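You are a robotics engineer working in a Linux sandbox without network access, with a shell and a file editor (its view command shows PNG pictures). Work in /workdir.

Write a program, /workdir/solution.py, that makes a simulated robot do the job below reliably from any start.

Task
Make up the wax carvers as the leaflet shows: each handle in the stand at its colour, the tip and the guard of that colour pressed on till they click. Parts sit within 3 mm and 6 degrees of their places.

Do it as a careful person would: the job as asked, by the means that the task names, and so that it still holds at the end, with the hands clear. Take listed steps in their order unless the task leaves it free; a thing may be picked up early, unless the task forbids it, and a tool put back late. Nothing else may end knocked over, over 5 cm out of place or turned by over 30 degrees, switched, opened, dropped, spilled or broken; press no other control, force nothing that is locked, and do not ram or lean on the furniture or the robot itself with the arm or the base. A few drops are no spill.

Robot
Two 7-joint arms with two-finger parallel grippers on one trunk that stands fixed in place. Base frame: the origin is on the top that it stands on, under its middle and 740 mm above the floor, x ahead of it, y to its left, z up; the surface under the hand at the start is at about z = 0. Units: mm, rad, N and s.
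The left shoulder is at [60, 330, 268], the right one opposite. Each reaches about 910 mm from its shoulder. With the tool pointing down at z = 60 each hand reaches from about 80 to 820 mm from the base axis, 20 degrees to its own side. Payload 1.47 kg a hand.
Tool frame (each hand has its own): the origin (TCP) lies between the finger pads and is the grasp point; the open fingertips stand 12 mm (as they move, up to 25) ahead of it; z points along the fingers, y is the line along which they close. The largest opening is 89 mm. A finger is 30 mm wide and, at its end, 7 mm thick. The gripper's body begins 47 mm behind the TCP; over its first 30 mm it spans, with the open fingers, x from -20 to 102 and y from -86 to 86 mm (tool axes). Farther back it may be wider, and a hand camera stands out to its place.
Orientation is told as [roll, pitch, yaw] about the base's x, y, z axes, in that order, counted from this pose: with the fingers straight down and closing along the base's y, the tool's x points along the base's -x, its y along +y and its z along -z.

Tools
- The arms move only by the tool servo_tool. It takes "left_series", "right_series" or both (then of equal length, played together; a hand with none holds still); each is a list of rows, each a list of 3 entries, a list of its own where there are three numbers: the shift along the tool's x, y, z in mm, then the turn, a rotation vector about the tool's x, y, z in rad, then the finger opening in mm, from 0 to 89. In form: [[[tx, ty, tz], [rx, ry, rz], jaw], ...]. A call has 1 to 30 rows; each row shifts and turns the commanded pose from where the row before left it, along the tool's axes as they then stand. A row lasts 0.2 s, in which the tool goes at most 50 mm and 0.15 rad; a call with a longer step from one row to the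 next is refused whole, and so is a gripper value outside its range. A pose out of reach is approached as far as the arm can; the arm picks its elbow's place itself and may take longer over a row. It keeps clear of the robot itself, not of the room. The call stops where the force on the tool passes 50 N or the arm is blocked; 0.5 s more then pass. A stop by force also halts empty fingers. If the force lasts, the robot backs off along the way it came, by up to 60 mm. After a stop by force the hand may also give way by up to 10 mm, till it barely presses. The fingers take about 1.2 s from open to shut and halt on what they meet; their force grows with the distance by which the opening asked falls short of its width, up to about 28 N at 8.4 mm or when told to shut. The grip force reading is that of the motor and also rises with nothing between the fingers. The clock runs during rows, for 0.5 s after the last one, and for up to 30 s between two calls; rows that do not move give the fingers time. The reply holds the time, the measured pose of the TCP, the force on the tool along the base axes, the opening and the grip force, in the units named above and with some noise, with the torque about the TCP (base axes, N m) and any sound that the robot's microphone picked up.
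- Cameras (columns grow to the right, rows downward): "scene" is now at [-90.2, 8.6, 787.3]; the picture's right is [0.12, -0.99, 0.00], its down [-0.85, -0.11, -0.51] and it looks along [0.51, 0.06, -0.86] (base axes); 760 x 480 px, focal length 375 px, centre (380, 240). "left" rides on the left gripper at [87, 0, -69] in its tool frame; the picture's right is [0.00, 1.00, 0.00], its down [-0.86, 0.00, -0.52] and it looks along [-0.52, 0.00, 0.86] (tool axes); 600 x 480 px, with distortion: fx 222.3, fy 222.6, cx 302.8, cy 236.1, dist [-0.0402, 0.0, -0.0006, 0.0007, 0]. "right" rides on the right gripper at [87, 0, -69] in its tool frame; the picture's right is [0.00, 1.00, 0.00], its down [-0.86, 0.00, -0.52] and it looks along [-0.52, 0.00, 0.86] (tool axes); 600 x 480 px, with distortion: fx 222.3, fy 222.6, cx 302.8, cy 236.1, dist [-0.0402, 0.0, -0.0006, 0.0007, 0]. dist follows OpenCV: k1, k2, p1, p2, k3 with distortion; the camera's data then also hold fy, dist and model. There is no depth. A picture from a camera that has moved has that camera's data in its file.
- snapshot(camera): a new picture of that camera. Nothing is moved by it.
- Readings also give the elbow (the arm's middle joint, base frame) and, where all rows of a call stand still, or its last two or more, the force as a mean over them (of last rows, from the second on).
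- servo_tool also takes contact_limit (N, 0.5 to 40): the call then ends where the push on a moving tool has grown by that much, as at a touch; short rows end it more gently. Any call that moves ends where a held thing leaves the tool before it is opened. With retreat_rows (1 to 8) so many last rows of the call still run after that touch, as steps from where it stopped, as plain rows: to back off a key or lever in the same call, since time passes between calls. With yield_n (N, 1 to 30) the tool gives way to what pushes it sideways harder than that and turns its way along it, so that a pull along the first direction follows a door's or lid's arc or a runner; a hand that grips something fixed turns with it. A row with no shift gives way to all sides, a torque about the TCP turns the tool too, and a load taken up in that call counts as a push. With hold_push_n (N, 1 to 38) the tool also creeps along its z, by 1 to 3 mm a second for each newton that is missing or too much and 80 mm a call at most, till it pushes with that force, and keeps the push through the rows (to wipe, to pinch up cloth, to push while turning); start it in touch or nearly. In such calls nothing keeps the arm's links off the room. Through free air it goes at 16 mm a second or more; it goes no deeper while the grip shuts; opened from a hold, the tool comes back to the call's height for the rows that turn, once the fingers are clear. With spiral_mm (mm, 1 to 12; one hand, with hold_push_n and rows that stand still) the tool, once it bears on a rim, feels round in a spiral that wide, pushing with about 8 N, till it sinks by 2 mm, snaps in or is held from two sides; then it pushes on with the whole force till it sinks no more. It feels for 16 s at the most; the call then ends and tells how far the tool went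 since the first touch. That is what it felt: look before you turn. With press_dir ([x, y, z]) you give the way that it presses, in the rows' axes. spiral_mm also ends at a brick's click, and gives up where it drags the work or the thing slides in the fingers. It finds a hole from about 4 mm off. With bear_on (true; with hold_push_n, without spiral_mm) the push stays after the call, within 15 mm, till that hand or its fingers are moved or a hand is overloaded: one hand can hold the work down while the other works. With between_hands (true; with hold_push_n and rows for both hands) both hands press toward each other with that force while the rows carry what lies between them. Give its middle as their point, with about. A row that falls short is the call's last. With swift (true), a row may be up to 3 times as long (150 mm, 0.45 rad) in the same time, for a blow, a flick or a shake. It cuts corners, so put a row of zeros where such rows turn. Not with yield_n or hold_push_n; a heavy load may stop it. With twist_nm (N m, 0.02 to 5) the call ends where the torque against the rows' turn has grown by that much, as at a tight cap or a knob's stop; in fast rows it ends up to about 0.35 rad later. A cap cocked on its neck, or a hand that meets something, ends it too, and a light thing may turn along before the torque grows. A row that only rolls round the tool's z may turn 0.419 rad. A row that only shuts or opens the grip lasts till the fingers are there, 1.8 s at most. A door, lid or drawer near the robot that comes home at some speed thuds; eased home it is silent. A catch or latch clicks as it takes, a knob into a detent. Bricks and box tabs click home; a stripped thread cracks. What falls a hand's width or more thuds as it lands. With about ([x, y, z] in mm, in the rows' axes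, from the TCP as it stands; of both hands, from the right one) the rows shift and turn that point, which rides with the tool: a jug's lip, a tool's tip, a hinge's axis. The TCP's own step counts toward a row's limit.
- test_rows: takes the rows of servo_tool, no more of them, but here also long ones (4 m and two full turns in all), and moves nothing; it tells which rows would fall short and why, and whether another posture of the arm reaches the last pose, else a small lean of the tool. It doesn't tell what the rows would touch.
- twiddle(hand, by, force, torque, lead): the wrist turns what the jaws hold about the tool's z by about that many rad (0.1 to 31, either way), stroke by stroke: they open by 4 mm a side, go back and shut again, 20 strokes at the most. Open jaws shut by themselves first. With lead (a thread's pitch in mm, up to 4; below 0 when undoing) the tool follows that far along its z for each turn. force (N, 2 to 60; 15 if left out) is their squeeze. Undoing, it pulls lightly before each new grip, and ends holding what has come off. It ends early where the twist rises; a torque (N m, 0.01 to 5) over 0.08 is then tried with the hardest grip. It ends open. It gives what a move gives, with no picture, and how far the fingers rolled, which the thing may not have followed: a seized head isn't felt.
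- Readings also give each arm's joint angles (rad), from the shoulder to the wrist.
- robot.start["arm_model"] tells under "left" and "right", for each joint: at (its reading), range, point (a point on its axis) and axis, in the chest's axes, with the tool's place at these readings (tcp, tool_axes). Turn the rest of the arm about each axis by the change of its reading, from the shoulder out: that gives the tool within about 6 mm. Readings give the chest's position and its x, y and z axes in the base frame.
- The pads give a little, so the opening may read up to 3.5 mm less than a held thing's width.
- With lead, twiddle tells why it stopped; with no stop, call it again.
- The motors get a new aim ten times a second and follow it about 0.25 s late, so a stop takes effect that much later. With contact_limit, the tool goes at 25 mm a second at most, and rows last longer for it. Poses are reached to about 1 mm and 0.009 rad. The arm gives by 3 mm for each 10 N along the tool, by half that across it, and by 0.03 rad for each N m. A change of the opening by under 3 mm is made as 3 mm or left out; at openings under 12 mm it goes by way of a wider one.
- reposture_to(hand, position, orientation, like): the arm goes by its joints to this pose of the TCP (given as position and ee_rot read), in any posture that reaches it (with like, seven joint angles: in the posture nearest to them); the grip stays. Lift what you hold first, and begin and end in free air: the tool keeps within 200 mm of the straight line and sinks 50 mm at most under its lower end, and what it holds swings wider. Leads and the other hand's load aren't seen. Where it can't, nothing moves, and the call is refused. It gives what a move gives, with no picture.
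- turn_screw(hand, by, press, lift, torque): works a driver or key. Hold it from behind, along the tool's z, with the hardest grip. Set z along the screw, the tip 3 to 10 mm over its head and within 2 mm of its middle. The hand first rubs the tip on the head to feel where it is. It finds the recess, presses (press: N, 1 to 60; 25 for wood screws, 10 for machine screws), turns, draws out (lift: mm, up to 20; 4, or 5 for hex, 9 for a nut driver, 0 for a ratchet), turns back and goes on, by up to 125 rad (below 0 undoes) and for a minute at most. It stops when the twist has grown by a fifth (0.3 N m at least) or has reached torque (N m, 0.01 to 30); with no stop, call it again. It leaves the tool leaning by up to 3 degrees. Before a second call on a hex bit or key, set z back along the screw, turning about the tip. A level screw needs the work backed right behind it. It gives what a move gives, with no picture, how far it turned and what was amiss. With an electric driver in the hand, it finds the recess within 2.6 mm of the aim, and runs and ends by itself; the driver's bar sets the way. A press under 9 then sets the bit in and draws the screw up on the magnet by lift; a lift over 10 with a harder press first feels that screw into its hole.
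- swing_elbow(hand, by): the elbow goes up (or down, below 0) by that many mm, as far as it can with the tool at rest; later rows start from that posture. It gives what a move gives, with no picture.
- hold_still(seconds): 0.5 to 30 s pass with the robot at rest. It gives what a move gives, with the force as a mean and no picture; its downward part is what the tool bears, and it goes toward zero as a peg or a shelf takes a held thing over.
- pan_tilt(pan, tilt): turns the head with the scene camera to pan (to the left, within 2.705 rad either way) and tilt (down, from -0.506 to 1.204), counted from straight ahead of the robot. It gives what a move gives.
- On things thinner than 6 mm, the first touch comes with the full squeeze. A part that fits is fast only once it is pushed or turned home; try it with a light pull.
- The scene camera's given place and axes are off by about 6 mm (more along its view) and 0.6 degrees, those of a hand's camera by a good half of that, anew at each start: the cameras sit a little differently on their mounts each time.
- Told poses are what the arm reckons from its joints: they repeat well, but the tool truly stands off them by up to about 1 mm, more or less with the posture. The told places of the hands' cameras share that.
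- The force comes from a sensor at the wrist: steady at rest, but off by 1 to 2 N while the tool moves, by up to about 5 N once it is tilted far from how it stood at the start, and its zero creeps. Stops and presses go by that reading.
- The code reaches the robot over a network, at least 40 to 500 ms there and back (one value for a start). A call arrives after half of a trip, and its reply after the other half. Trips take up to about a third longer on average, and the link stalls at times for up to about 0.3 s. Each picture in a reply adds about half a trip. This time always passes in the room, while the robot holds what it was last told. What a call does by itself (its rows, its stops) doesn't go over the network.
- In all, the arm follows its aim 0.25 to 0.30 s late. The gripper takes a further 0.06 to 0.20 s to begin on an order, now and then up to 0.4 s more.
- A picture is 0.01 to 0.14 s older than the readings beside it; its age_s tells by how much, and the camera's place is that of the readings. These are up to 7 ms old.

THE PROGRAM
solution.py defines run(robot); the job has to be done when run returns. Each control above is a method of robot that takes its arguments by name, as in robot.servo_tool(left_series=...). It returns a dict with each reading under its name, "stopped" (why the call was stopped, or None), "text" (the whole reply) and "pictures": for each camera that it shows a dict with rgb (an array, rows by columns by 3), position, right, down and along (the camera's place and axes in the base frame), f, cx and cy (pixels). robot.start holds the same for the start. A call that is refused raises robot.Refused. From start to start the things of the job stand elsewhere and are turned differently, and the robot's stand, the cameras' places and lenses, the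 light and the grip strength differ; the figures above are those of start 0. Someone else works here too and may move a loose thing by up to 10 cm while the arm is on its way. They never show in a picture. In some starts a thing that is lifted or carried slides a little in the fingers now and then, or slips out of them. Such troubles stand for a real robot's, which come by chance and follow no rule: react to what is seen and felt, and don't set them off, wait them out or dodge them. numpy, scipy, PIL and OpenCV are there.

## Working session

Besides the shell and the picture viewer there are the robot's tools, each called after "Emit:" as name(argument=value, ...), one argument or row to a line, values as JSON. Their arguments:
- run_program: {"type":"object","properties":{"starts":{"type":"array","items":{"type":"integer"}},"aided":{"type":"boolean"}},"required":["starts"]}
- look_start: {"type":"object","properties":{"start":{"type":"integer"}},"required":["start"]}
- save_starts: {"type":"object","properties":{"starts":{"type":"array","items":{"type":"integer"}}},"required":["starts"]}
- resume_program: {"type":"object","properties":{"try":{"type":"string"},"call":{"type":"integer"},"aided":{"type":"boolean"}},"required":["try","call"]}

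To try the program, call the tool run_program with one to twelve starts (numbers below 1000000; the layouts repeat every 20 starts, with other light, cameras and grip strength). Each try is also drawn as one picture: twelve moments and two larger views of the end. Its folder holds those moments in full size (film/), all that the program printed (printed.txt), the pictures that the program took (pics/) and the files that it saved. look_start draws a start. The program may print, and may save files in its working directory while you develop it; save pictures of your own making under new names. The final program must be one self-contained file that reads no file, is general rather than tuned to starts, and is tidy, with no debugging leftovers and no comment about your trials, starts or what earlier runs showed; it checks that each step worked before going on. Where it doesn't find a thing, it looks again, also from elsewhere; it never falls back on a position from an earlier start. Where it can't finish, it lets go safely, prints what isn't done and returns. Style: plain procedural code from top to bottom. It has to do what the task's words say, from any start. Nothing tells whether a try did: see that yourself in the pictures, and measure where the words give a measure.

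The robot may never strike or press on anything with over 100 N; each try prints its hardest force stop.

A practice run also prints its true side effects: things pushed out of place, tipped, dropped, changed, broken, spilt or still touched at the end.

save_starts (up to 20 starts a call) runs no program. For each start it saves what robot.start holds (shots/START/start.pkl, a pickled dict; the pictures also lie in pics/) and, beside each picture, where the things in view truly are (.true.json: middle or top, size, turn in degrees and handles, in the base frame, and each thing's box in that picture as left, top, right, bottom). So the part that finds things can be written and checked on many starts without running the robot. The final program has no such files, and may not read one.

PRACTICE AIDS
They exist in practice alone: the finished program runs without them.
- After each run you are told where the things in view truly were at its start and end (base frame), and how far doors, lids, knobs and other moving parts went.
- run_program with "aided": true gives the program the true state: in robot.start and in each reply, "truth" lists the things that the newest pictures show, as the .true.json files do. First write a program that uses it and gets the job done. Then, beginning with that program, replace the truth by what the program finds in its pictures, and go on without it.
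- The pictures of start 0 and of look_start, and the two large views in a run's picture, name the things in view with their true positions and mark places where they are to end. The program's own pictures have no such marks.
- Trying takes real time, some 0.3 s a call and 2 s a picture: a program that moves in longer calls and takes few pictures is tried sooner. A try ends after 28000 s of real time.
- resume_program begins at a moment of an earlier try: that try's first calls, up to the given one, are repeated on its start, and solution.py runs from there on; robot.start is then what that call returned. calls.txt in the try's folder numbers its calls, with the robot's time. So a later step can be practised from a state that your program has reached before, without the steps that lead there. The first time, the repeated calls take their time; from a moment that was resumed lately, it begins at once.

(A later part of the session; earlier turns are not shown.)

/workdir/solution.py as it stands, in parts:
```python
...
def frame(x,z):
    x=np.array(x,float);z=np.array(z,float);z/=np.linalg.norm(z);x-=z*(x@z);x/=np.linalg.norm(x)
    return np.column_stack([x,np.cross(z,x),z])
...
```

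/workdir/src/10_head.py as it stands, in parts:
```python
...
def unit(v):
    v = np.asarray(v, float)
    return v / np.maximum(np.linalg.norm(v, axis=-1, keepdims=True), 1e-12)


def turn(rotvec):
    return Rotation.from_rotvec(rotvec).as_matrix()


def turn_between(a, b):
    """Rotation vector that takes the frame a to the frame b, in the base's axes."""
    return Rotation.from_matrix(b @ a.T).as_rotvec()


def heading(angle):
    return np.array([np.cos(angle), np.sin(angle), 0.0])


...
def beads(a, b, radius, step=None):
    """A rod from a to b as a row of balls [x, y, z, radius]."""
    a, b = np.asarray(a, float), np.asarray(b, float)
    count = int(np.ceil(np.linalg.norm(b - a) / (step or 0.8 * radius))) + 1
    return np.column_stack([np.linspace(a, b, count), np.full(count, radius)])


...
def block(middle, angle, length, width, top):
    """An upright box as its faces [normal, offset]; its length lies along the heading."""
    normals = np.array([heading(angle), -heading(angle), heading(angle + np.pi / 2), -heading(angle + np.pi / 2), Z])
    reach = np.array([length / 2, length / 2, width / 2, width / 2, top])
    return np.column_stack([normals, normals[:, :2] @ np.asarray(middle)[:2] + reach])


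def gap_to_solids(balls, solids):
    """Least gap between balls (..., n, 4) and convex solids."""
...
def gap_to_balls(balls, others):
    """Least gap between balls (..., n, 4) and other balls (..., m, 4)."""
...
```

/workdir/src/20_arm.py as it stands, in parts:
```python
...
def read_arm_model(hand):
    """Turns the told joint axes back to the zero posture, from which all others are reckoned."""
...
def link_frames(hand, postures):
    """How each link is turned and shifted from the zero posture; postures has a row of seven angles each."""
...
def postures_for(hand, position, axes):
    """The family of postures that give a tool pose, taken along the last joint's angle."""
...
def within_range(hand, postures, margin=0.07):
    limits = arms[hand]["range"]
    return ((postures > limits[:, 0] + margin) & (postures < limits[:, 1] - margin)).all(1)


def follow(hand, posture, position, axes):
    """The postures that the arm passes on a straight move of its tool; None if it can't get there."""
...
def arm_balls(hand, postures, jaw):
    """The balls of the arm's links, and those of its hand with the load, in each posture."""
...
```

View /workdir/pics/a.png

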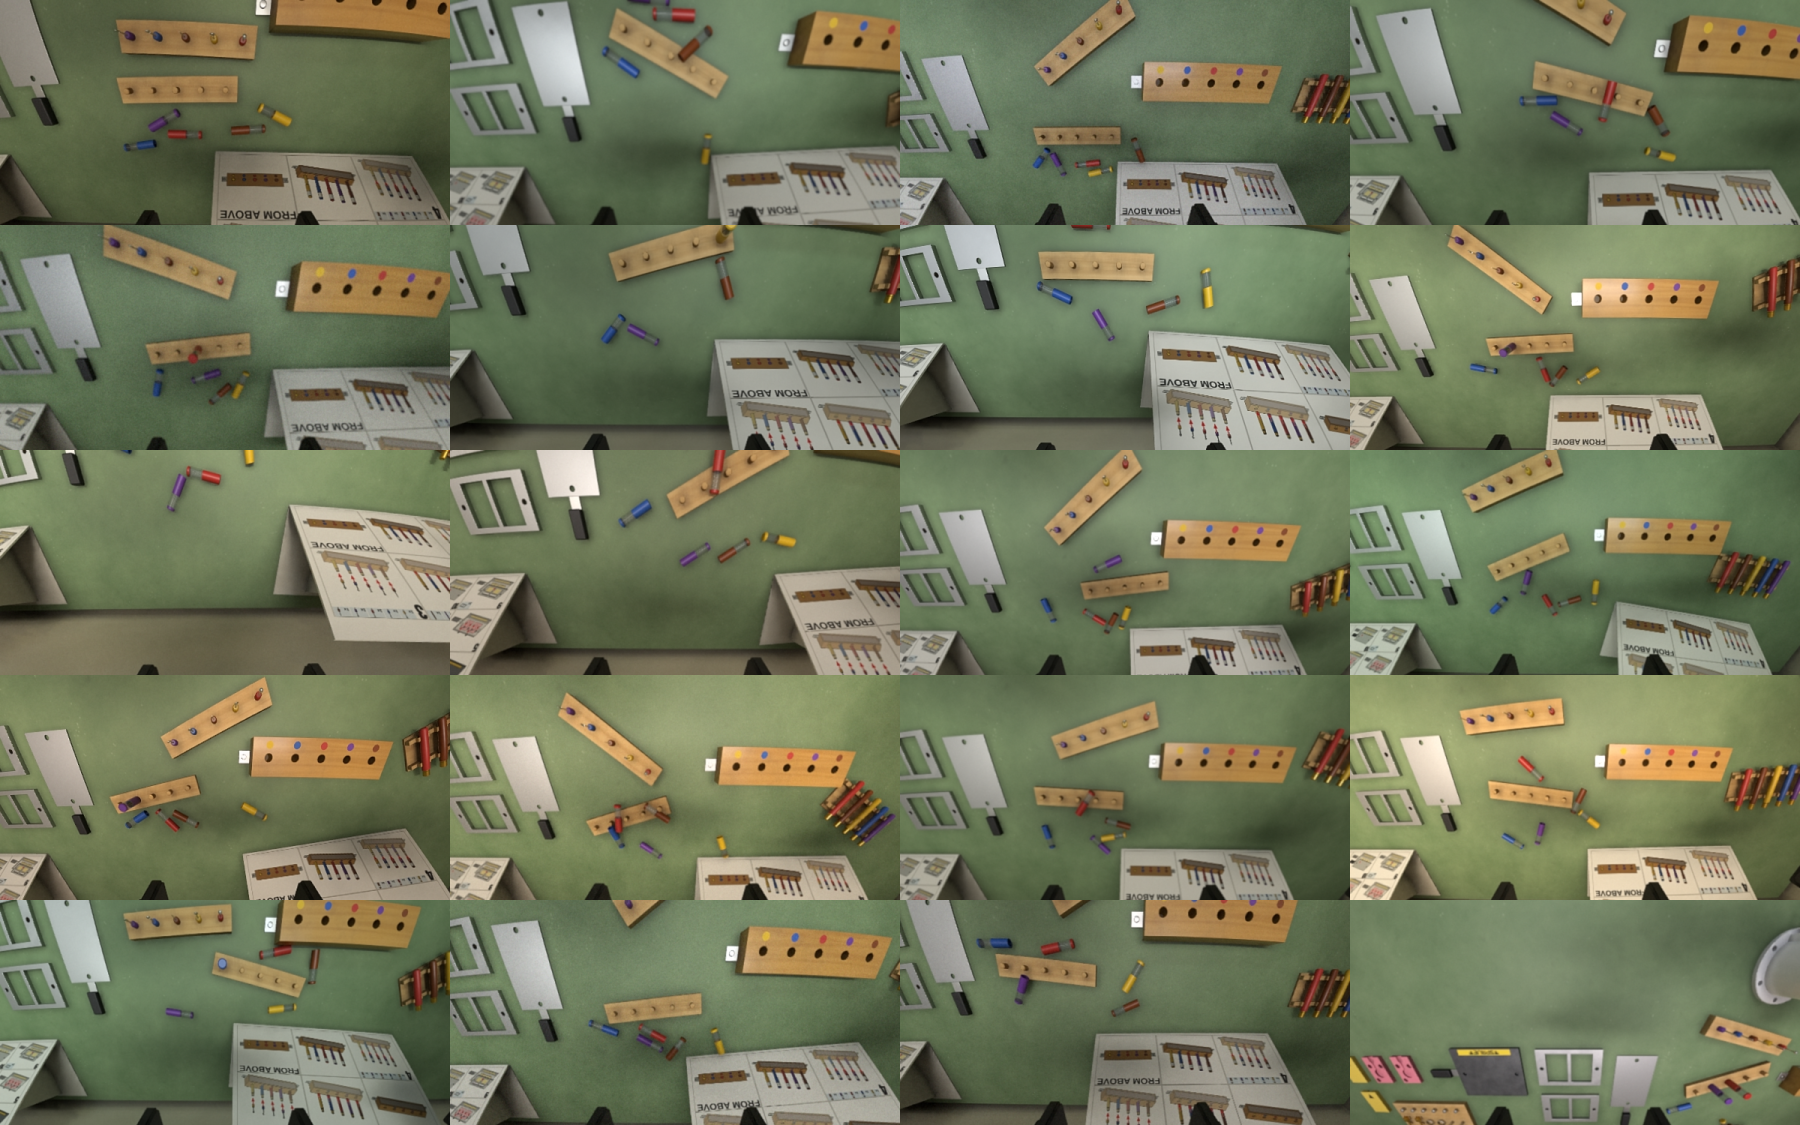

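```bash
cd /workdir; cat > src/30_move.py <<'EOF'

# ---------------------------------------------------------------- planning and making moves

def command(name, **arguments):
    """Calls the robot; keeps its readings and whether it heard a click."""
    reply = getattr(link["robot"], name)(**arguments)
    if "left_position" in reply:
        link["reply"] = reply
    return reply


def measured_pose(hand):
    reply = link["reply"]
    return np.array(reply[hand + "_position"], float), Rotation.from_euler("xyz", reply[hand + "_ee_rot"]).as_matrix() @ TOOL_DOWN


def posture(hand):
    return np.array(link["reply"][hand + "_joint angles"], float)


def pose_of(hand, angles):
    turns, shifts = link_frames(hand, np.array([angles]))
    return turns[0, 7] @ arms[hand]["tcp"] + shifts[0, 7], turns[0, 7] @ arms[hand]["tool"]


def thing_gap(balls, but=None):
    """Least gap between balls (..., n, 4) and the room with everything in it, but for one part."""
    parts = [part_balls(part) for part in world["parts"].values() if part is not but and "foot" in part and not part.get("hand")]
    return np.minimum(gap_to_solids(balls, world["solids"].values()), gap_to_balls(balls, np.vstack([np.zeros((0, 4))] + parts)))


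def body_gap(hand, postures, jaw, other=None):
    """Least gap of an arm to the room and to the rest of the robot; the hand's gap to the things is left out."""
    links, gripper = arm_balls(hand, postures, jaw)
    owner = arms[hand]["owner"]
    rest = other if other is not None else np.hstack(arm_balls(OTHER[hand], posture(OTHER[hand])[None], arms[OTHER[hand]]["jaw"]))[0]
    swinging = np.concatenate([links[:, owner >= 2], gripper], 1)
    outer = np.concatenate([links[:, owner >= 5], gripper], 1)
    return np.minimum.reduce([thing_gap(links[:, owner >= 2]), gap_to_balls(swinging, CAMERA_POST),
                              gap_to_balls(swinging, rest), gap_to_balls(outer, links[:, owner <= 2])])


def plan_posture(hand, poses, jaw=None, other=None, least=8.0):
    """A posture at the first pose from which straight moves lead clear through all the others; else None."""
    jaw = arms[hand]["jaw"] if jaw is None else jaw
    options = postures_for(hand, *poses[-1])
    if len(options) == 0:
        return None
    options = options[::1 + len(options) // 50]
    gaps = body_gap(hand, options, jaw, other)
    cost = (np.maximum(45 - gaps, 0) / 15) ** 2 + 0.5 * (options[:, [2, 4]] ** 2).sum(1) + 0.1 * np.abs(options - posture(hand)).sum(1)
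    cost += 20 * np.maximum(options[:, 3] - 2.98, 0) + 2 * np.maximum(0.35 - np.abs(options[:, 5]), 0)
    for index in [i for i in np.argsort(cost) if gaps[i] > least][:12:2]:
        passed = options[index][None]
        for pose in poses[-2::-1]:
            onward = follow(hand, passed[-1], *pose)
            if onward is None:
                break
            passed = np.vstack([passed, onward])
        else:
            if body_gap(hand, passed, jaw, other).min() > least and within_range(hand, passed[-1:])[0]:
                return passed[-1]
    return None


def sweep_gap(hand, a, b):
    """How much room is left on the way by the joints from a to b; less is asked for near the ends than between."""
    share = np.linspace(0, 1, int(np.abs(b - a).max() / 0.07) + 3)[1:]
    postures = a + share[:, None] * (b - a)
    jaw = arms[hand]["jaw"]
    gaps = np.minimum(body_gap(hand, postures, jaw), thing_gap(arm_balls(hand, postures, jaw)[1]))
    return (gaps - np.minimum(4 + 60 * np.abs(b - a).max() * np.minimum(share, 1 - share), 18)).min()


def route(hand, goal):
    """Postures to pass on the way to the goal posture."""
    start = posture(hand)
    if sweep_gap(hand, start, goal) > 0:
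        return [goal]
    raised = [follow(hand, end, pose_of(hand, end)[0] + rise * Z, pose_of(hand, end)[1]) for rise in (60, 130) for end in (start, goal)]
    raised = [passed[-1] for passed in raised if passed is not None]
    ways = [[via] for via in raised] + [raised[i:i + 2] for i in range(0, len(raised) - 1, 2)]
    for swing in ((start[0] + goal[0]) / 2, start[0], goal[0], 0.0, 0.5):
        for lean, bend in ((-0.5, 2.0), (-0.7, 2.2), (-0.2, 1.6), (-0.6, 1.6)):
            high = np.array([swing, lean, 0, bend, 0, np.pi - lean - bend, (start[6] + goal[6]) / 2])
            ways += [[high]] + [[via, high] for via in raised[:1]] + [[high, via] for via in raised[1:2]]
    ways.sort(key=lambda way: np.linalg.norm(np.diff([start] + way + [goal], axis=0), axis=1).sum())
    for way in ways:
        stops = [start] + way + [goal]
        if all(sweep_gap(hand, a, b) > 0 for a, b in zip(stops, stops[1:])):
            return stops[1:]
    return None


def go_to_posture(hand, goal):
    way = route(hand, goal)
    if way is None and not arms[OTHER[hand]].get("parked") and not len(arms[OTHER[hand]]["load"]):
        park(OTHER[hand])
        way = route(hand, goal)
    if way is None:
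        raise RuntimeError(f"the {hand} arm has no clear way")
    arms[hand]["parked"] = False
    for via in way:
        position, axes = pose_of(hand, via)
        reply = command("reposture_to", hand=hand, position=position.tolist(), like=via.tolist(),
                        orientation=Rotation.from_matrix(axes @ TOOL_DOWN).as_euler("xyz").tolist())
        arms[hand]["aim"] = measured_pose(hand) if reply["stopped"] else (position, axes)
        if reply["stopped"]:
            raise RuntimeError(f"the {hand} arm was {reply['stopped']}")


def travel(hand, poses):
    """Goes to the first pose, in a posture from which straight moves lead on through the others."""
    goal = plan_posture(hand, poses)
    if goal is None:
        raise RuntimeError(f"the {hand} arm has no clear posture at {np.round(poses[-1][0])}")
    go_to_posture(hand, goal)


def park(hand):
    """Raises an arm on its own side, out of the other's way and out of the head camera's view."""
    if not arms[hand].get("parked"):
        go_to_posture(hand, np.array([-0.1, -0.55, 0, 1.75, 0, 1.9, 0]))
        arms[hand]["parked"] = True


def rows_between(start, goal, jaw, step):
    (position, axes), (target, target_axes) = start, goal
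    rotvec = axes.T @ turn_between(axes, target_axes)
    count = int(np.ceil(max(np.linalg.norm(target - position) / step, np.linalg.norm(rotvec) / 0.12, 1)))
    return [[((axes @ turn(rotvec * i / count)).T @ (target - position) / count).tolist(), (rotvec / count).tolist(), float(jaw)]
            for i in range(count)]


def glide(hand, position, axes=None, step=30.0, **options):
    """Moves the tool in a straight line. Returns why it stopped short, or None; a stop is a failure unless it was asked for."""
    arm = arms[hand]
    goal = (np.asarray(position, float), arm["aim"][1] if axes is None else axes)
    rows = rows_between(arm["aim"], goal, arm["jaw"], step)
    arm["parked"] = False
    for first in range(0, len(rows), 30):
        reply = command("servo_tool", **{hand + "_series": rows[first:first + 30]}, **options)
        if reply["stopped"]:
            arm["aim"] = measured_pose(hand)
            if not options:
                raise RuntimeError(f"the {hand} hand was {reply['stopped']}")
            return reply["stopped"]
    arm["aim"] = goal
    return None


def set_jaw(hand, jaw):
    arms[hand]["jaw"] = float(jaw)
    return command("servo_tool", **{hand + "_series": [[[0, 0, 0], [0, 0, 0], float(jaw)]]})[hand + "_width"]

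EOF
cat > src/15_parts.py <<'EOF'

# ---------------------------------------------------------------- the parts

COLOURS = ("red", "brown", "yellow", "blue", "purple")
# Each part as round lengths (from, to, radius, look), counted along its axis from its foot.
SHAPES = {"handle": ((0, 85, 6.5, "paint"), (85, 97, 5.0, "brass")),
          "tip": ((0, 11, 1.5, "steel"), (11, 25, 5.0, "paint"), (25, 54, 3.0, "steel")),
          "guard": ((0, 34, 8.0, "paint"), (34, 58, 8.0, "clear"), (58, 63, 8.0, "paint"))}
STAND_TOP, HOLE_PITCH, DOT_OFFSET = 44.0, 48.0, 18.0


def part_balls(part, foot=None, axis=None):
    foot, axis = (part["foot"], part["axis"]) if foot is None else (foot, axis)
    return np.vstack([beads(foot + (low + min(radius, (high - low) / 2) * 0.6) * axis, foot + (high - min(radius, (high - low) / 2) * 0.6) * axis,
                            radius, max(radius, 4)) for low, high, radius, _ in SHAPES[part["kind"]]])

EOF
cat > src/40_see.py <<'EOF'

# ---------------------------------------------------------------- pictures

TABLE_TINT = np.array([-0.15, 0.0, -0.34])   # log of the table's colour against its green


def develop(camera, picture):
    """A picture with its colours balanced on the table and its camera's place corrected."""
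    rgb = cv2.GaussianBlur(picture["rgb"].astype(np.float32), (0, 0), 0.6) + 1
    tint = np.log(rgb[::4, ::4] / rgb[::4, ::4, 1:2]).reshape(-1, 3)
    table = (tint[:, 0] < 0) & (tint[:, 2] < -0.15) & (tint.sum(1) < -0.3) & (rgb[::4, ::4, 1].ravel() > 50)
    if table.mean() > 0.05:
        world["cast"][camera] = np.exp(TABLE_TINT - np.median(tint[table], axis=0)).astype(np.float32)
    view = {"camera": camera, "rgb": rgb * world["cast"].get(camera, 1), "lens": picture.get("dist", np.zeros(5)),
            "matrix": np.array([[picture["f"], 0, picture["cx"]], [0, picture.get("fy", picture["f"]), picture["cy"]], [0, 0, 1]]),
            "told": (np.array(picture["position"], float),
                     Rotation.from_matrix(np.column_stack([picture[k] for k in ("right", "down", "along")])).as_matrix())}
    return remounted(view, world["mounts"].get(camera, np.zeros(6)))


def remounted(view, mount):
    """The view with its camera shifted and turned on its mount (in the camera's own axes)."""
    position, axes = view["told"]
    return dict(view, position=position + axes @ mount[:3], axes=axes @ turn(mount[3:]))


def snap(camera):
    return develop(camera, command("snapshot", camera=camera)["pictures"][camera])


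def project(view, points):
    """Pixels of points; those behind the camera or far beside it land outside the picture."""
    local = (np.asarray(points, float) - view["position"]) @ view["axes"]
    depth = np.maximum(local[..., 2], np.linalg.norm(local[..., :2], axis=-1) / 2.4 + 1e-6)
    x, y = local[..., 0] / depth, local[..., 1] / depth
    k1, k2, p1, p2, k3 = view["lens"]
    r2 = x * x + y * y
    gain = 1 + r2 * (k1 + r2 * (k2 + r2 * k3))
    bent = np.stack([x * gain + 2 * p1 * x * y + p2 * (r2 + 2 * x * x), y * gain + p1 * (r2 + 2 * y * y) + 2 * p2 * x * y], -1)
    return bent * np.diag(view["matrix"])[:2] + view["matrix"][:2, 2]


def sight_lines(view, pixels):
    flat = cv2.undistortPoints(np.ascontiguousarray(pixels, float).reshape(-1, 1, 2), view["matrix"], np.asarray(view["lens"], float))[:, 0]
    return unit(np.column_stack([flat, np.ones(len(flat))]) @ view["axes"].T)


def on_level(view, pixels, z):
    """Where the sight lines through pixels meet a level plane."""
    lines = sight_lines(view, pixels)
    return view["position"] + lines * (z - view["position"][2]) / np.minimum(lines[:, 2:], -1e-3)


def sample(image, pixels):
    pixels = np.asarray(pixels, np.float32)
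    return cv2.remap(image, pixels[..., 0], pixels[..., 1], cv2.INTER_LINEAR)


def level_grid(low, high, z, cell):
    """Points on a level plane; rows go along x and columns along y."""
    x, y = np.meshgrid(np.arange(low[0], high[0], cell), np.arange(low[1], high[1], cell), indexing="ij")
    return np.stack([x, y, np.full(x.shape, float(z))], -1)

EOF
cat > dev/aid.py <<'EOF'

import pickle
def setup(robot):
    link.clear(); arms.clear(); world.clear()
    link.update(robot=robot, reply=robot.start)
    world.update(parts={}, solids={"table": np.array([[0, 0, 1, 0.0]])}, cast={}, mounts={})
    for h in HANDS:
        read_arm_model(h); arms[h].update(aim=measured_pose(h), jaw=89.0)
NAMES=dict(ball='red',needle='brown',loop='yellow',hook='blue',spoon='purple')
def truth(cam='scene'):
    return link['robot'].snapshot(camera=cam)['truth']
def brief(r=None):
    r=r or link['reply']
    print('   |', ' | '.join(l for l in r['text'].split('\n') if not any(k in l for k in('joint','elbow','chest','head pan','ee_rot'))))
def leaflet_solid(front, angle):
    n=heading(angle); s=heading(angle+np.pi/2); lean=np.radians(25)
    face=-n*np.cos(lean)+Z*np.sin(lean)
    return np.array([[*face, face@front],[*s,s@front+210],[*-s,-s@front+210],[0,0,1,267],[*n,n@front+195]])
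def camera_pose(camera_position, axes):
    return np.asarray(camera_position,float)-axes@np.array([87,0,-69.]), axes
def tool_axes(yaw, lean=0.0):
    """yaw: heading of the camera's side; lean: the camera's side is lowered (fingers swing to the camera's side when below 0)"""
    return frame(heading(yaw), -Z) @ turn(lean*Y)
EOF
cat > dev/exp1.py <<'EOF'
def run(robot):
    setup(robot)
    T={t['name']:t for t in robot.start['truth']}
    v=develop('scene',robot.start['pictures']['scene'])
    G=level_grid((80,-250),(420,330),44,2); im=sample(v['rgb'],project(v,G))+1
    wood=((im[...,0]>1.22*im[...,1])&(im[...,1]>1.4*im[...,2])).astype(np.float32)
    sc=cv2.blur(wood,(125,31))*2-cv2.blur(wood,(135,41)); i,j=np.unravel_index(sc.argmax(),sc.shape); st=G[i,j]; print('stand',st)
    world['solids'].update(stand=block(st,np.pi/2,290,64,46),left=np.array([[0,-1,0,-(st[1]+570)]]),back=np.array([[-1,0,0,-(st[0]+425)]]),
        leaflet=leaflet_solid(np.array([st[0]+205,st[1],0]),0))
    data=[]
    def shot(cam,tag):
        r=robot.snapshot(camera=cam); data.append(dict(tag=tag,cam=cam,pic=r['pictures'][cam],truth=r['truth'],reply={k:v for k,v in link['reply'].items() if k not in('pictures','truth')}))
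    def view(h,c,yaw,lean,tag):
        try:
            travel(h,[camera_pose(c,tool_axes(yaw,lean))]); shot(h,tag)
            print(h,tag,np.round(measured_pose(h)[0]-arms[h]['aim'][0],1),posture(h),link['reply']['clock'])
        except (RuntimeError,robot.Refused) as e: print('fail',h,tag,e)
    for h in HANDS: park(h)
    shot('scene','parked')
    for h in HANDS:
        sg=1 if h=='right' else -1
        for k,(yaw,z) in enumerate(((0,150),(1.2,200),(-1.2,200),(0.6*sg,300))):
            view(h,st+heading(yaw)*0.45*z+Z*z,yaw,0,f'stand{k}')
        if h=='left':
            c=np.array(T['loop carver handle']['centre'])
            view(h,[c[0]+60,c[1]-20,260],0,0.3,'handles0'); view(h,[c[0]+70,c[1]-40,150],-0.3,0,'handles1')
        else:
            view(h,[st[0]+120,st[1]-260,330],0.3,0.3,'wide')
            c=np.mean([t['centre'] for t in robot.start['truth'] if t['name'].endswith('tip')] or [[130,-200,0]],0)
            view(h,[c[0]+90,c[1]+30,190],0.3,0,'tips')
            c=np.mean([t['centre'] for t in robot.start['truth'] if t['name'].endswith('guard')],0)
            view(h,[c[0]+20,c[1],220],0.3,0.3,'guards0'); view(h,[c[0]-20,c[1]+70,190],1.57,0,'guards1')
        park(h)
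    pickle.dump(dict(data=data,start=robot.start),open('data.pkl','wb'))
EOF
cat src/[1-4]*.py dev/aid.py dev/exp1.py > solution.py
```

```text
(no output)
```

Emit:
run_program(
  starts=[0,1,6,16],
  aided=true,
)

```text
start 0: the program ran to its end; ended at 41 s after 29 calls; force stops 0; side effects: none; picture: runs/005_start0/film.png
truly, at the start (base frame, mm): needle carver handle middle [220.0, 273.0, 23.0], turned -104.0 degrees; spoon carver handle middle [245.0, 378.0, 23.0], turned -104.0 degrees; ball carver handle middle [211.0, 238.0, 23.0], turned -104.0 degrees; hook carver handle middle [237.0, 344.0, 23.0], turned -104.0 degrees; loop carver handle middle [228.0, 308.0, 23.0], turned -104.0 degrees; needle tip middle [288.0, -245.0, 36.0], turned -93.0 degrees; tip guard middle [423.0, -148.0, 8.0], turned 97.0 degrees; spoon tip middle [284.0, -325.0, 36.0], turned -93.0 degrees; tip guard middle [406.0, -303.0, 8.0], turned 120.0 degrees; ball tip middle [292.0, -165.0, 34.0], turned -93.0 degrees; tip guard middle [432.0, -267.0, 8.0], turned 91.0 degrees; hook tip middle [286.0, -285.0, 36.0], turned -93.0 degrees; tip guard middle [454.0, -361.0, 8.0], turned -80.0 degrees; loop tip middle [290.0, -205.0, 36.0], turned -93.0 degrees; tip guard middle [396.0, -102.0, 8.0], turned -112.0 degrees; carver set leaflet middle [567.0, -2.0, 133.0], turned -91.0 degrees
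truly, at the end (base frame, mm): needle carver handle middle [220.0, 273.0, 23.0], turned -104.0 degrees; spoon carver handle middle [245.0, 378.0, 23.0], turned -104.0 degrees; ball carver handle middle [211.0, 238.0, 23.0], turned -104.0 degrees; hook carver handle middle [237.0, 344.0, 23.0], turned -104.0 degrees; loop carver handle middle [228.0, 308.0, 23.0], turned -104.0 degrees; needle tip middle [288.0, -245.0, 36.0], turned -93.0 degrees; tip guard middle [423.0, -148.0, 8.0], turned 97.0 degrees; spoon tip middle [284.0, -325.0, 36.0], turned -93.0 degrees; tip guard middle [406.0, -303.0, 8.0], turned 120.0 degrees; ball tip middle [292.0, -165.0, 34.0], turned -93.0 degrees; tip guard middle [432.0, -267.0, 8.0], turned 91.0 degrees; hook tip middle [286.0, -285.0, 36.0], turned -93.0 degrees; tip guard middle [454.0, -361.0, 8.0], turned -80.0 degrees; loop tip middle [290.0, -205.0, 36.0], turned -93.0 degrees; tip guard middle [396.0, -102.0, 8.0], turned -112.0 degrees
stand [242.   2.  44.]
left stand0 [-0.4 -0.4 -0.6] [ 0.97  -0.188  0.143  2.567  0.037  0.757  1.084] 9.8
left stand1 [-0.   0.1  0.3] [ 0.944 -0.264  0.11   2.473  0.035  0.925  2.231] 12.0
left stand2 [-0.3  0.5 -0.1] [ 1.005 -0.241  0.058  2.454  0.017  0.93  -0.148] 15.6
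left stand3 [0.4 0.2 0.5] [ 0.906 -0.197  0.098  2.114  0.019  1.225  0.398] 17.1
fail left handles0 the left arm has no clear posture at [225. 288. 168.]
fail left handles1 the left arm has no clear way
right stand0 [-0.   0.2 -0.3] [ 1.154 -0.176 -0.038  2.555 -0.009  0.759  1.121] 22.7
right stand1 [0.1 0.3 0. ] [ 1.161 -0.227 -0.087  2.442 -0.023  0.925 -0.113] 25.0
right stand2 [ 0.3 -0.1 -0.3] [ 1.114 -0.246 -0.051  2.461 -0.014  0.925  2.276] 28.6
right stand3 [ 0.3 -0.3  0.1] [ 1.012e+00 -1.850e-01  3.000e-03  2.103e+00  2.000e-03  1.225e+00
  4.150e-01] 31.6
right wide [-0.4  0.  -0.7] [ 0.243 -1.168 -0.047  2.904 -0.016  1.101 -0.08 ] 33.6
right tips [-0.2 -0.4 -0.2] [ 0.393 -0.642 -0.035  2.929 -0.026  0.859  0.082] 35.1
right guards0 [-0.3 -0.4 -0.5] [ 0.321 -0.511 -0.126  2.934 -0.079  0.424 -0.033] 36.6
right guards1 [0.2 0.3 0.1] [ 2.300e-01 -2.300e-01 -9.000e-03  2.620e+00 -2.000e-03  7.520e-01
 -1.349e+00] 39.0

start 1: the program ran to its end; ended at 48 s after 33 calls; force stops 0; side effects: none; picture: runs/005_start1/film.png
truly, at the start (base frame, mm): needle carver handle middle [376.0, 218.0, 23.0], turned -62.0 degrees; spoon carver handle middle [325.0, 313.0, 23.0], turned -62.0 degrees; ball carver handle middle [393.0, 186.0, 23.0], turned -62.0 degrees; hook carver handle middle [341.0, 282.0, 23.0], turned -62.0 degrees; loop carver handle middle [359.0, 249.0, 23.0], turned -62.0 degrees; needle tip middle [203.0, -198.0, 36.0], turned -86.0 degrees; tip guard middle [301.0, -238.0, 16.0], turned -156.0 degrees; spoon tip middle [209.0, -278.0, 36.0], turned -86.0 degrees; tip guard middle [241.0, -308.0, 8.0], turned 173.0 degrees; ball tip middle [198.0, -118.0, 34.0], turned -86.0 degrees; tip guard middle [263.0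, -271.0, 8.0], turned -3.0 degrees; hook tip middle [206.0, -238.0, 36.0], turned -86.0 degrees; tip guard middle [324.0, -360.0, 8.0], turned -35.0 degrees; loop tip middle [201.0, -158.0, 36.0], turned -86.0 degrees; tip guard middle [480.0, -205.0, 8.0], turned -92.0 degrees; guard board middle [317.0, -276.0, 14.0], turned -117.0 degrees
truly, at the end (base frame, mm): needle carver handle middle [376.0, 218.0, 23.0], turned -62.0 degrees; spoon carver handle middle [325.0, 313.0, 23.0], turned -62.0 degrees; ball carver handle middle [393.0, 186.0, 23.0], turned -62.0 degrees; hook carver handle middle [341.0, 282.0, 23.0], turned -62.0 degrees; loop carver handle middle [359.0, 249.0, 23.0], turned -62.0 degrees; tip guard middle [301.0, -238.0, 16.0], turned -156.0 degrees; tip guard middle [241.0, -308.0, 8.0], turned 173.0 degrees; tip guard middle [263.0, -271.0, 8.0], turned -3.0 degrees; tip guard middle [324.0, -360.0, 8.0], turned -35.0 degrees; tip guard middle [480.0, -205.0, 8.0], turned -92.0 degrees
stand [290.  48.  44.]
left stand0 [-0.1 -0.2  0.1] [ 0.899 -0.237  0.035  2.615  0.005  0.763  0.93 ] 9.3
left stand1 [-0.  -0.2 -0. ] [ 0.7   -0.3    0.176  2.505  0.061  0.932  2.03 ] 11.4
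left stand2 [ 0.2 -0.1 -0.4] [ 0.744 -0.281  0.14   2.489  0.051  0.93  -0.353] 15.0
left stand3 [ 0.7 -0.  -0. ] [ 0.798 -0.225  0.051  2.143  0.012  1.222  0.244] 16.6
left handles0 [-0.2  0.5  0.2] [ 0.311 -0.709  0.077  2.913 -0.089  0.656  0.44 ] 18.4
left handles1 [-0.5 -0.1 -0.5] [ 0.197 -0.295  0.138  2.822  0.066  0.614 -0.021] 19.8
right stand0 [-0.2  0.6 -0.5] [ 0.34   0.038  0.724  2.33  -0.035  0.784  1.086] 24.3
right stand1 [-0.2  0.5  0. ] [ 0.321 -0.024  0.702  2.224  0.021  0.935 -0.194] 26.6
right stand2 [-0.1  0.2 -0.1] [ 0.061 -0.056  0.949  2.239  0.056  0.935  2.178] 30.2
right stand3 [-0.1 -0.1  0. ] [ 1.29   0.031 -0.309  1.871  0.005  1.239  0.379] 33.1
right wide [-0.4 -0.4 -0.4] [ 0.396 -0.857 -0.054  2.786 -0.07   0.913  0.084] 35.0
right tips [-0.6 -0.1 -0.6] [ 1.524 -1.274 -0.864  3.004 -0.841  1.365  1.117] 37.2
right guards0 [-0.3 -0.1  0.2] [ 1.78  -1.314 -0.955  2.953  1.918 -1.356 -1.761] 42.1
right guards1 [ 0.2 -0.4 -0.1] [ 0.127 -0.682  0.021  2.953  0.019  0.869 -1.443] 45.7

start 6: the program ran to its end; ended at 50 s after 28 calls; force stops 0; side effects: none; picture: runs/005_start6/film.png
truly, at the start (base frame, mm): needle carver handle middle [205.0, 221.0, 23.0], turned -113.0 degrees; spoon carver handle middle [248.0, 320.0, 23.0], turned -113.0 degrees; ball carver handle middle [191.0, 188.0, 23.0], turned -113.0 degrees; hook carver handle middle [234.0, 288.0, 23.0], turned -113.0 degrees; loop carver handle middle [219.0, 254.0, 23.0], turned -113.0 degrees; needle tip middle [159.0, -284.0, 36.0], turned -92.0 degrees; tip guard middle [307.0, -190.0, 8.0], turned 111.0 degrees; spoon tip middle [156.0, -364.0, 36.0], turned -92.0 degrees; tip guard middle [344.0, -307.0, 8.0], turned 33.0 degrees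; ball tip middle [161.0, -204.0, 34.0], turned -92.0 degrees; tip guard middle [186.0, -318.0, 8.0], turned -3.0 degrees; hook tip middle [157.0, -324.0, 36.0], turned -92.0 degrees; tip guard middle [286.0, -396.0, 8.0], turned -23.0 degrees; loop tip middle [160.0, -244.0, 36.0], turned -92.0 degrees; tip guard middle [279.0, -109.0, 8.0], turned -159.0 degrees; carver set leaflet middle [462.0, -9.0, 133.0], turned -93.0 degrees
truly, at the end (base frame, mm): needle carver handle middle [205.0, 221.0, 23.0], turned -113.0 degrees; spoon carver handle middle [248.0, 320.0, 23.0], turned -113.0 degrees; ball carver handle middle [191.0, 188.0, 23.0], turned -113.0 degrees; hook carver handle middle [234.0, 288.0, 23.0], turned -113.0 degrees; loop carver handle middle [219.0, 254.0, 23.0], turned -113.0 degrees; needle tip middle [159.0, -284.0, 36.0], turned -92.0 degrees; tip guard middle [307.0, -190.0, 8.0], turned 111.0 degrees; spoon tip middle [156.0, -364.0, 36.0], turned -92.0 degrees; tip guard middle [344.0, -307.0, 8.0], turned 33.0 degrees; ball tip middle [161.0, -204.0, 34.0], turned -92.0 degrees; tip guard middle [186.0, -318.0, 8.0], turned -3.0 degrees; hook tip middle [157.0, -324.0, 36.0], turned -92.0 degrees; tip guard middle [286.0, -396.0, 8.0], turned -23.0 degrees; loop tip middle [160.0, -244.0, 36.0], turned -92.0 degrees; tip guard middle [279.0, -109.0, 8.0], turned -159.0 degrees
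stand [136.  -2.  44.]
left stand0 [-0.4  0.2 -0.5] [ 1.255 -0.291  0.154  2.662  0.059  0.77   1.358] 11.0
left stand1 [ 0.3 -0.1  0.2] [ 1.143 -0.387  0.188  2.576  0.089  0.953  2.466] 13.4
left stand2 [ 0.2 -0.1  0.2] [ 1.192 -0.368  0.147  2.562  0.063  0.944  0.093] 17.2
left stand3 [0.6 0.  0.2] [ 1.182 -0.339  0.065  2.244  0.026  1.234  0.634] 19.0
fail left handles0 the left arm has no clear way
fail left handles1 the left arm has no clear way
right stand0 [-0.  -0.4 -0.4] [ 1.372 -0.305  0.03   2.676  0.009  0.771  1.398] 26.2
right stand1 [0.2 0.  0.3] [ 1.276 -0.382  0.063  2.578  0.03   0.942  0.113] 28.8
right stand2 [ 0.  -0.  -0.3] [ 1.342e+00 -3.980e-01 -2.000e-03  2.592e+00 -5.000e-03  9.490e-01
  2.545e+00] 32.7
right stand3 [-0.4 -0.1  0.1] [ 1.203 -0.353  0.045  2.257  0.019  1.236  0.639] 36.0
right wide [-0.1 -0.1  0.3] [ 0.131 -1.777  0.094  2.988  0.147  1.628 -0.145] 38.7
fail right tips the right arm has no clear posture at [ 165. -280.  121.]
right guards0 [0.  0.1 0.4] [ 1.56  -1.031 -0.637  3.011  2.218 -1.045 -1.813] 42.9
right guards1 [ 0.4  0.  -0.4] [ 1.066 -1.281 -0.902  2.985 -0.866  1.379 -0.634] 47.6

start 16: the program ran to its end; ended at 52 s after 34 calls; force stops 0; side effects: none; picture: runs/005_start16/film.png
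truly, at the start (base frame, mm): needle carver handle middle [282.0, 191.0, 23.0], turned -57.0 degrees; spoon carver handle middle [223.0, 282.0, 23.0], turned -57.0 degrees; ball carver handle middle [302.0, 161.0, 23.0], turned -57.0 degrees; hook carver handle middle [243.0, 253.0, 23.0], turned -57.0 degrees; loop carver handle middle [263.0, 222.0, 23.0], turned -57.0 degrees; needle tip middle [194.0, -362.0, 36.0], turned -87.0 degrees; tip guard middle [266.0, -86.0, 8.0], turned 96.0 degrees; spoon tip middle [198.0, -442.0, 36.0], turned -87.0 degrees; tip guard middle [361.0, -383.0, 8.0], turned 84.0 degrees; ball tip middle [190.0, -282.0, 34.0], turned -87.0 degrees; tip guard middle [240.0, -172.0, 8.0], turned -168.0 degrees; hook tip middle [196.0, -402.0, 36.0], turned -87.0 degrees; tip guard middle [265.0, -279.0, 44.0], turned -103.0 degrees; loop tip middle [192.0, -322.0, 36.0], turned -87.0 degrees; tip guard middle [350.0, -141.0, 8.0], turned 8.0 degrees; carver set leaflet middle [493.0, -50.0, 133.0], turned -93.0 degrees
truly, at the end (base frame, mm): needle carver handle middle [282.0, 191.0, 23.0], turned -57.0 degrees; spoon carver handle middle [223.0, 282.0, 23.0], turned -57.0 degrees; ball carver handle middle [302.0, 161.0, 23.0], turned -57.0 degrees; hook carver handle middle [243.0, 253.0, 23.0], turned -57.0 degrees; loop carver handle middle [263.0, 222.0, 23.0], turned -57.0 degrees; tip guard middle [266.0, -86.0, 8.0], turned 96.0 degrees; tip guard middle [361.0, -383.0, 8.0], turned 84.0 degrees; tip guard middle [240.0, -172.0, 8.0], turned -168.0 degrees; tip guard middle [265.0, -279.0, 44.0], turned -103.0 degrees; tip guard middle [350.0, -141.0, 8.0], turned 8.0 degrees
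stand [192. -64.  44.]
left stand0 [-0.6  0.2 -0.4] [ 0.543 -0.061  0.749  2.414  0.056  0.773  1.253] 9.9
left stand1 [-0.  -0.5  0.2] [ 1.239 -0.12   0.007  2.334 -0.003  0.93   2.449] 12.2
left stand2 [-0.5 -0.1 -0.7] [ 1.293 -0.103 -0.042  2.318 -0.01   0.929  0.054] 15.8
left stand3 [-0.2 -0.3  0. ] [ 0.974 -0.079  0.201  1.991  0.023  1.225  0.569] 17.3
left handles0 [ 0.1  0.6 -0. ] [ 0.244 -1.248  0.562  3.054  0.452  1.038  0.328] 22.5
left handles1 [ 0.4  0.2 -0.6] [ 0.197 -0.693  0.503  3.047  0.45   0.778 -0.031] 24.1
right stand0 [-0.2  0.3 -0.9] [ 1.131 -0.473  0.042  2.81   0.026  0.808  1.148] 28.8
right stand1 [ 0.2 -0.2 -0.1] [ 1.052 -0.538  0.054  2.695  0.037  0.983 -0.126] 31.1
right stand2 [-0.2  0.4 -0.3] [ 1.103e+00 -5.570e-01  2.000e-03  2.707e+00  0.000e+00  9.900e-01
  2.304e+00] 34.8
right stand3 [-0.1 -0.1  0.1] [ 1.033 -0.473  0.005  2.354  0.005  1.258  0.436] 37.9
right wide [ 0.2 -0.5  0. ] [-0.059 -1.456 -0.127  2.958 -0.012  1.36  -0.389] 40.1
right tips [ 0.  -0.  -0.6] [ 1.541 -1.37  -0.953  2.976  2.206 -1.471 -2.04 ] 44.5
right guards0 [0.2 0.  0.3] [ 2.176 -1.187 -0.958  2.957  1.934 -1.36  -1.347] 46.2
right guards1 [ 0.3  0.1 -0.1] [ 0.424 -0.716  0.01   2.971  0.01   0.883 -1.143] 49.7
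```

```bash
cd /workdir; ls runs/005_start0; cat > dev/off.py <<'EOF'
import sys,pickle,types,time,glob
for f in sorted(glob.glob('/workdir/src/*.py')): exec(compile(open(f).read(),f,'exec'))
exec(open('/workdir/dev/aid.py').read())
np.set_printoptions(precision=2,suppress=True,linewidth=200)
def load(run):
    D=pickle.load(open(f'/workdir/runs/{run}/data.pkl','rb')); setup(types.SimpleNamespace(start=D['start'])); return D
def save(im,name='a'): cv2.imwrite(f'/workdir/pics/{name}.png',np.clip(im,0,255).astype(np.uint8)[:,:,::-1])
def tile(ims,cols):
    h=max(i.shape[0] for i in ims);w=max(i.shape[1] for i in ims)
    o=np.zeros((h*((len(ims)+cols-1)//cols),w*cols,3),np.float32)
    for k,i in enumerate(ims): o[k//cols*h:k//cols*h+i.shape[0],k%cols*w:k%cols*w+i.shape[1]]=i
    return o
EOF
cat > dev/t_stand.py <<'EOF'
exec(open('/workdir/dev/off.py').read())
def hole_middle(view,guess):
    for _ in range(2):
        grid=level_grid(guess[:2]-11,guess[:2]+11.1,STAND_TOP,0.25); rgb=sample(view['rgb'],project(view,grid))
        r=np.linalg.norm(grid-guess,axis=-1); wood=np.median(rgb[r>9],0)
        diff=np.linalg.norm(rgb-wood,axis=-1); m=(diff>0.5*np.percentile(diff[r<6],80))&(r<10)
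        lab,n=ndimage.label(m); m=ndimage.binary_fill_holes(lab==1+np.argmax(np.bincount(lab.ravel())[1:]))
        guess=grid[m].mean(0)
    return guess,np.sqrt(m.sum()/np.pi)/4
ims=[]
for run,st in (('005_start0',(242,2)),('005_start1',(290,48)),('005_start6',(136,-2)),('005_start16',(192,-64))):
    D=load(run)
    for h in HANDS:
        V=[develop(h,d['pic']) for d in D['data'] if d['cam']==h and d['tag'].startswith('stand')]
        P=[];rad=[]
        for v in V:
            G=level_grid(np.array(st)-[60,150],np.array(st)+[60,150],44,1); im=sample(v['rgb'],project(v,G))
            if run=='005_start1': ims.append(cv2.resize(im,None,fx=1.5,fy=1.5))
            K=np.zeros((25,217),np.float32)
            for k in range(5): cv2.circle(K,(12+48*k,12),6,-1,-1)
            sc=cv2.matchTemplate(im[...,0],K,cv2.TM_CCOEFF_NORMED); i,j=np.unravel_index(sc.argmax(),sc.shape)
            hs=[hole_middle(v,G[i+12,j+12+48*k]) for k in range(5)]; rad+= [x[1] for x in hs]
            P.append(project(v,np.array([x[0] for x in hs])))
        for free in (0,1):
            def res(x):
                holes=np.array([x[0],x[1],44+x[9]*free])+np.outer(np.arange(-2,3)*(48+x[10]*free),heading(np.pi/2+x[2]))
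                return np.r_[np.ravel([project(remounted(v,x[3:9]),holes)-p for v,p in zip(V,P)]),x[3:6]/3*0.3,x[6:9]/0.006*0.3,x[9:]*0.01]
            r=least_squares(res,np.r_[st,np.zeros(9)])
            print(run,h,'stand',r.x[:2],np.degrees(r.x[2]).round(2),'mount',r.x[3:6],np.degrees(r.x[6:9]),'dz,dpitch',r.x[9:],'rms',np.sqrt(np.mean(r.fun[:-8]**2)).round(2),'rad',np.mean(rad).round(2))
save(tile(ims,4))
EOF
python3 dev/t_stand.py
```

```text
calls.txt
data.pkl
film
film.png
pics
printed.txt
solution.py
005_start0 left stand [245.02  -0.47] 0.05 mount [0.42 0.93 1.1 ] [-0.06  0.31 -0.18] dz,dpitch [0. 0.] rms 0.19 rad 6.45
005_start0 left stand [245.01  -0.46] 0.04 mount [0.42 1.38 0.6 ] [-0.06  0.31 -0.18] dz,dpitch [ 0.96 -0.08] rms 0.19 rad 6.45
005_start0 right stand [244.69   0.52] -0.12 mount [ 1.17 -1.37  3.  ] [ 0.04 -0.1  -0.08] dz,dpitch [0. 0.] rms 0.18 rad 6.81
005_start0 right stand [244.69   0.52] -0.11 mount [1.17 0.48 0.24] [ 0.04 -0.1  -0.09] dz,dpitch [ 3.71 -0.1 ] rms 0.18 rad 6.81
005_start1 left stand [294.93  49.67] -0.12 mount [0.25 1.04 6.18] [-0.57 -0.12 -0.04] dz,dpitch [0. 0.] rms 0.34 rad 6.59
005_start1 left stand [295.02  49.71] -0.07 mount [0.26 2.97 1.14] [-0.56 -0.11 -0.09] dz,dpitch [3.21 0.59] rms 0.32 rad 6.59
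005_start1 right stand [295.02  49.16] 0.07 mount [ 3.03 -1.33 -9.85] [-0.17 -0.4  -0.02] dz,dpitch [0. 0.] rms 0.25 rad 6.11
005_start1 right stand [295.02  49.16] 0.08 mount [ 3.06 -5.29 -3.32] [-0.17 -0.41 -0.03] dz,dpitch [-7.69  0.  ] rms 0.25 rad 6.11
005_start6 left stand [145.24  -0.02] -0.12 mount [ 0.58  1.64 -5.75] [-0.57  0.18  0.1 ] dz,dpitch [0. 0.] rms 0.34 rad 6.51
005_start6 left stand [145.27  -0.02] -0.11 mount [ 0.61 -1.77 -0.4 ] [-0.56  0.18  0.09] dz,dpitch [-6.82  0.12] rms 0.34 rad 6.51
005_start6 right stand [145.17  -0.28] 0.48 mount [-0.54 -4.79 10.79] [-0.47 -0.06 -0.31] dz,dpitch [0. 0.] rms 0.4 rad 7.11
005_start6 right stand [145.26  -0.27] 0.42 mount [-0.53  0.39  0.72] [-0.48 -0.07 -0.25] dz,dpitch [9.85 0.45] rms 0.39 rad 7.11
005_start16 left stand [194.54 -50.67] 0.04 mount [0.76 0.99 3.2 ] [-0.17 -0.27  0.1 ] dz,dpitch [0. 0.] rms 0.26 rad 6.82
005_start16 left stand [194.54 -50.65] 0.04 mount [0.76 1.66 1.81] [-0.17 -0.27  0.1 ] dz,dpitch [1.24 0.08] rms 0.26 rad 6.82
005_start16 right stand [213.4  -66.99] 25.1 mount [-71.69  -5.67   0.51] [ -0.38  19.27 -19.56] dz,dpitch [0. 0.] rms 7.61 rad 6.58
005_start16 right stand [207.67 -67.04] 20.87 mount [-47.46   4.51  18.23] [  0.11  16.36 -16.63] dz,dpitch [ 29.58 -11.88] rms 7.25 rad 6.58
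```

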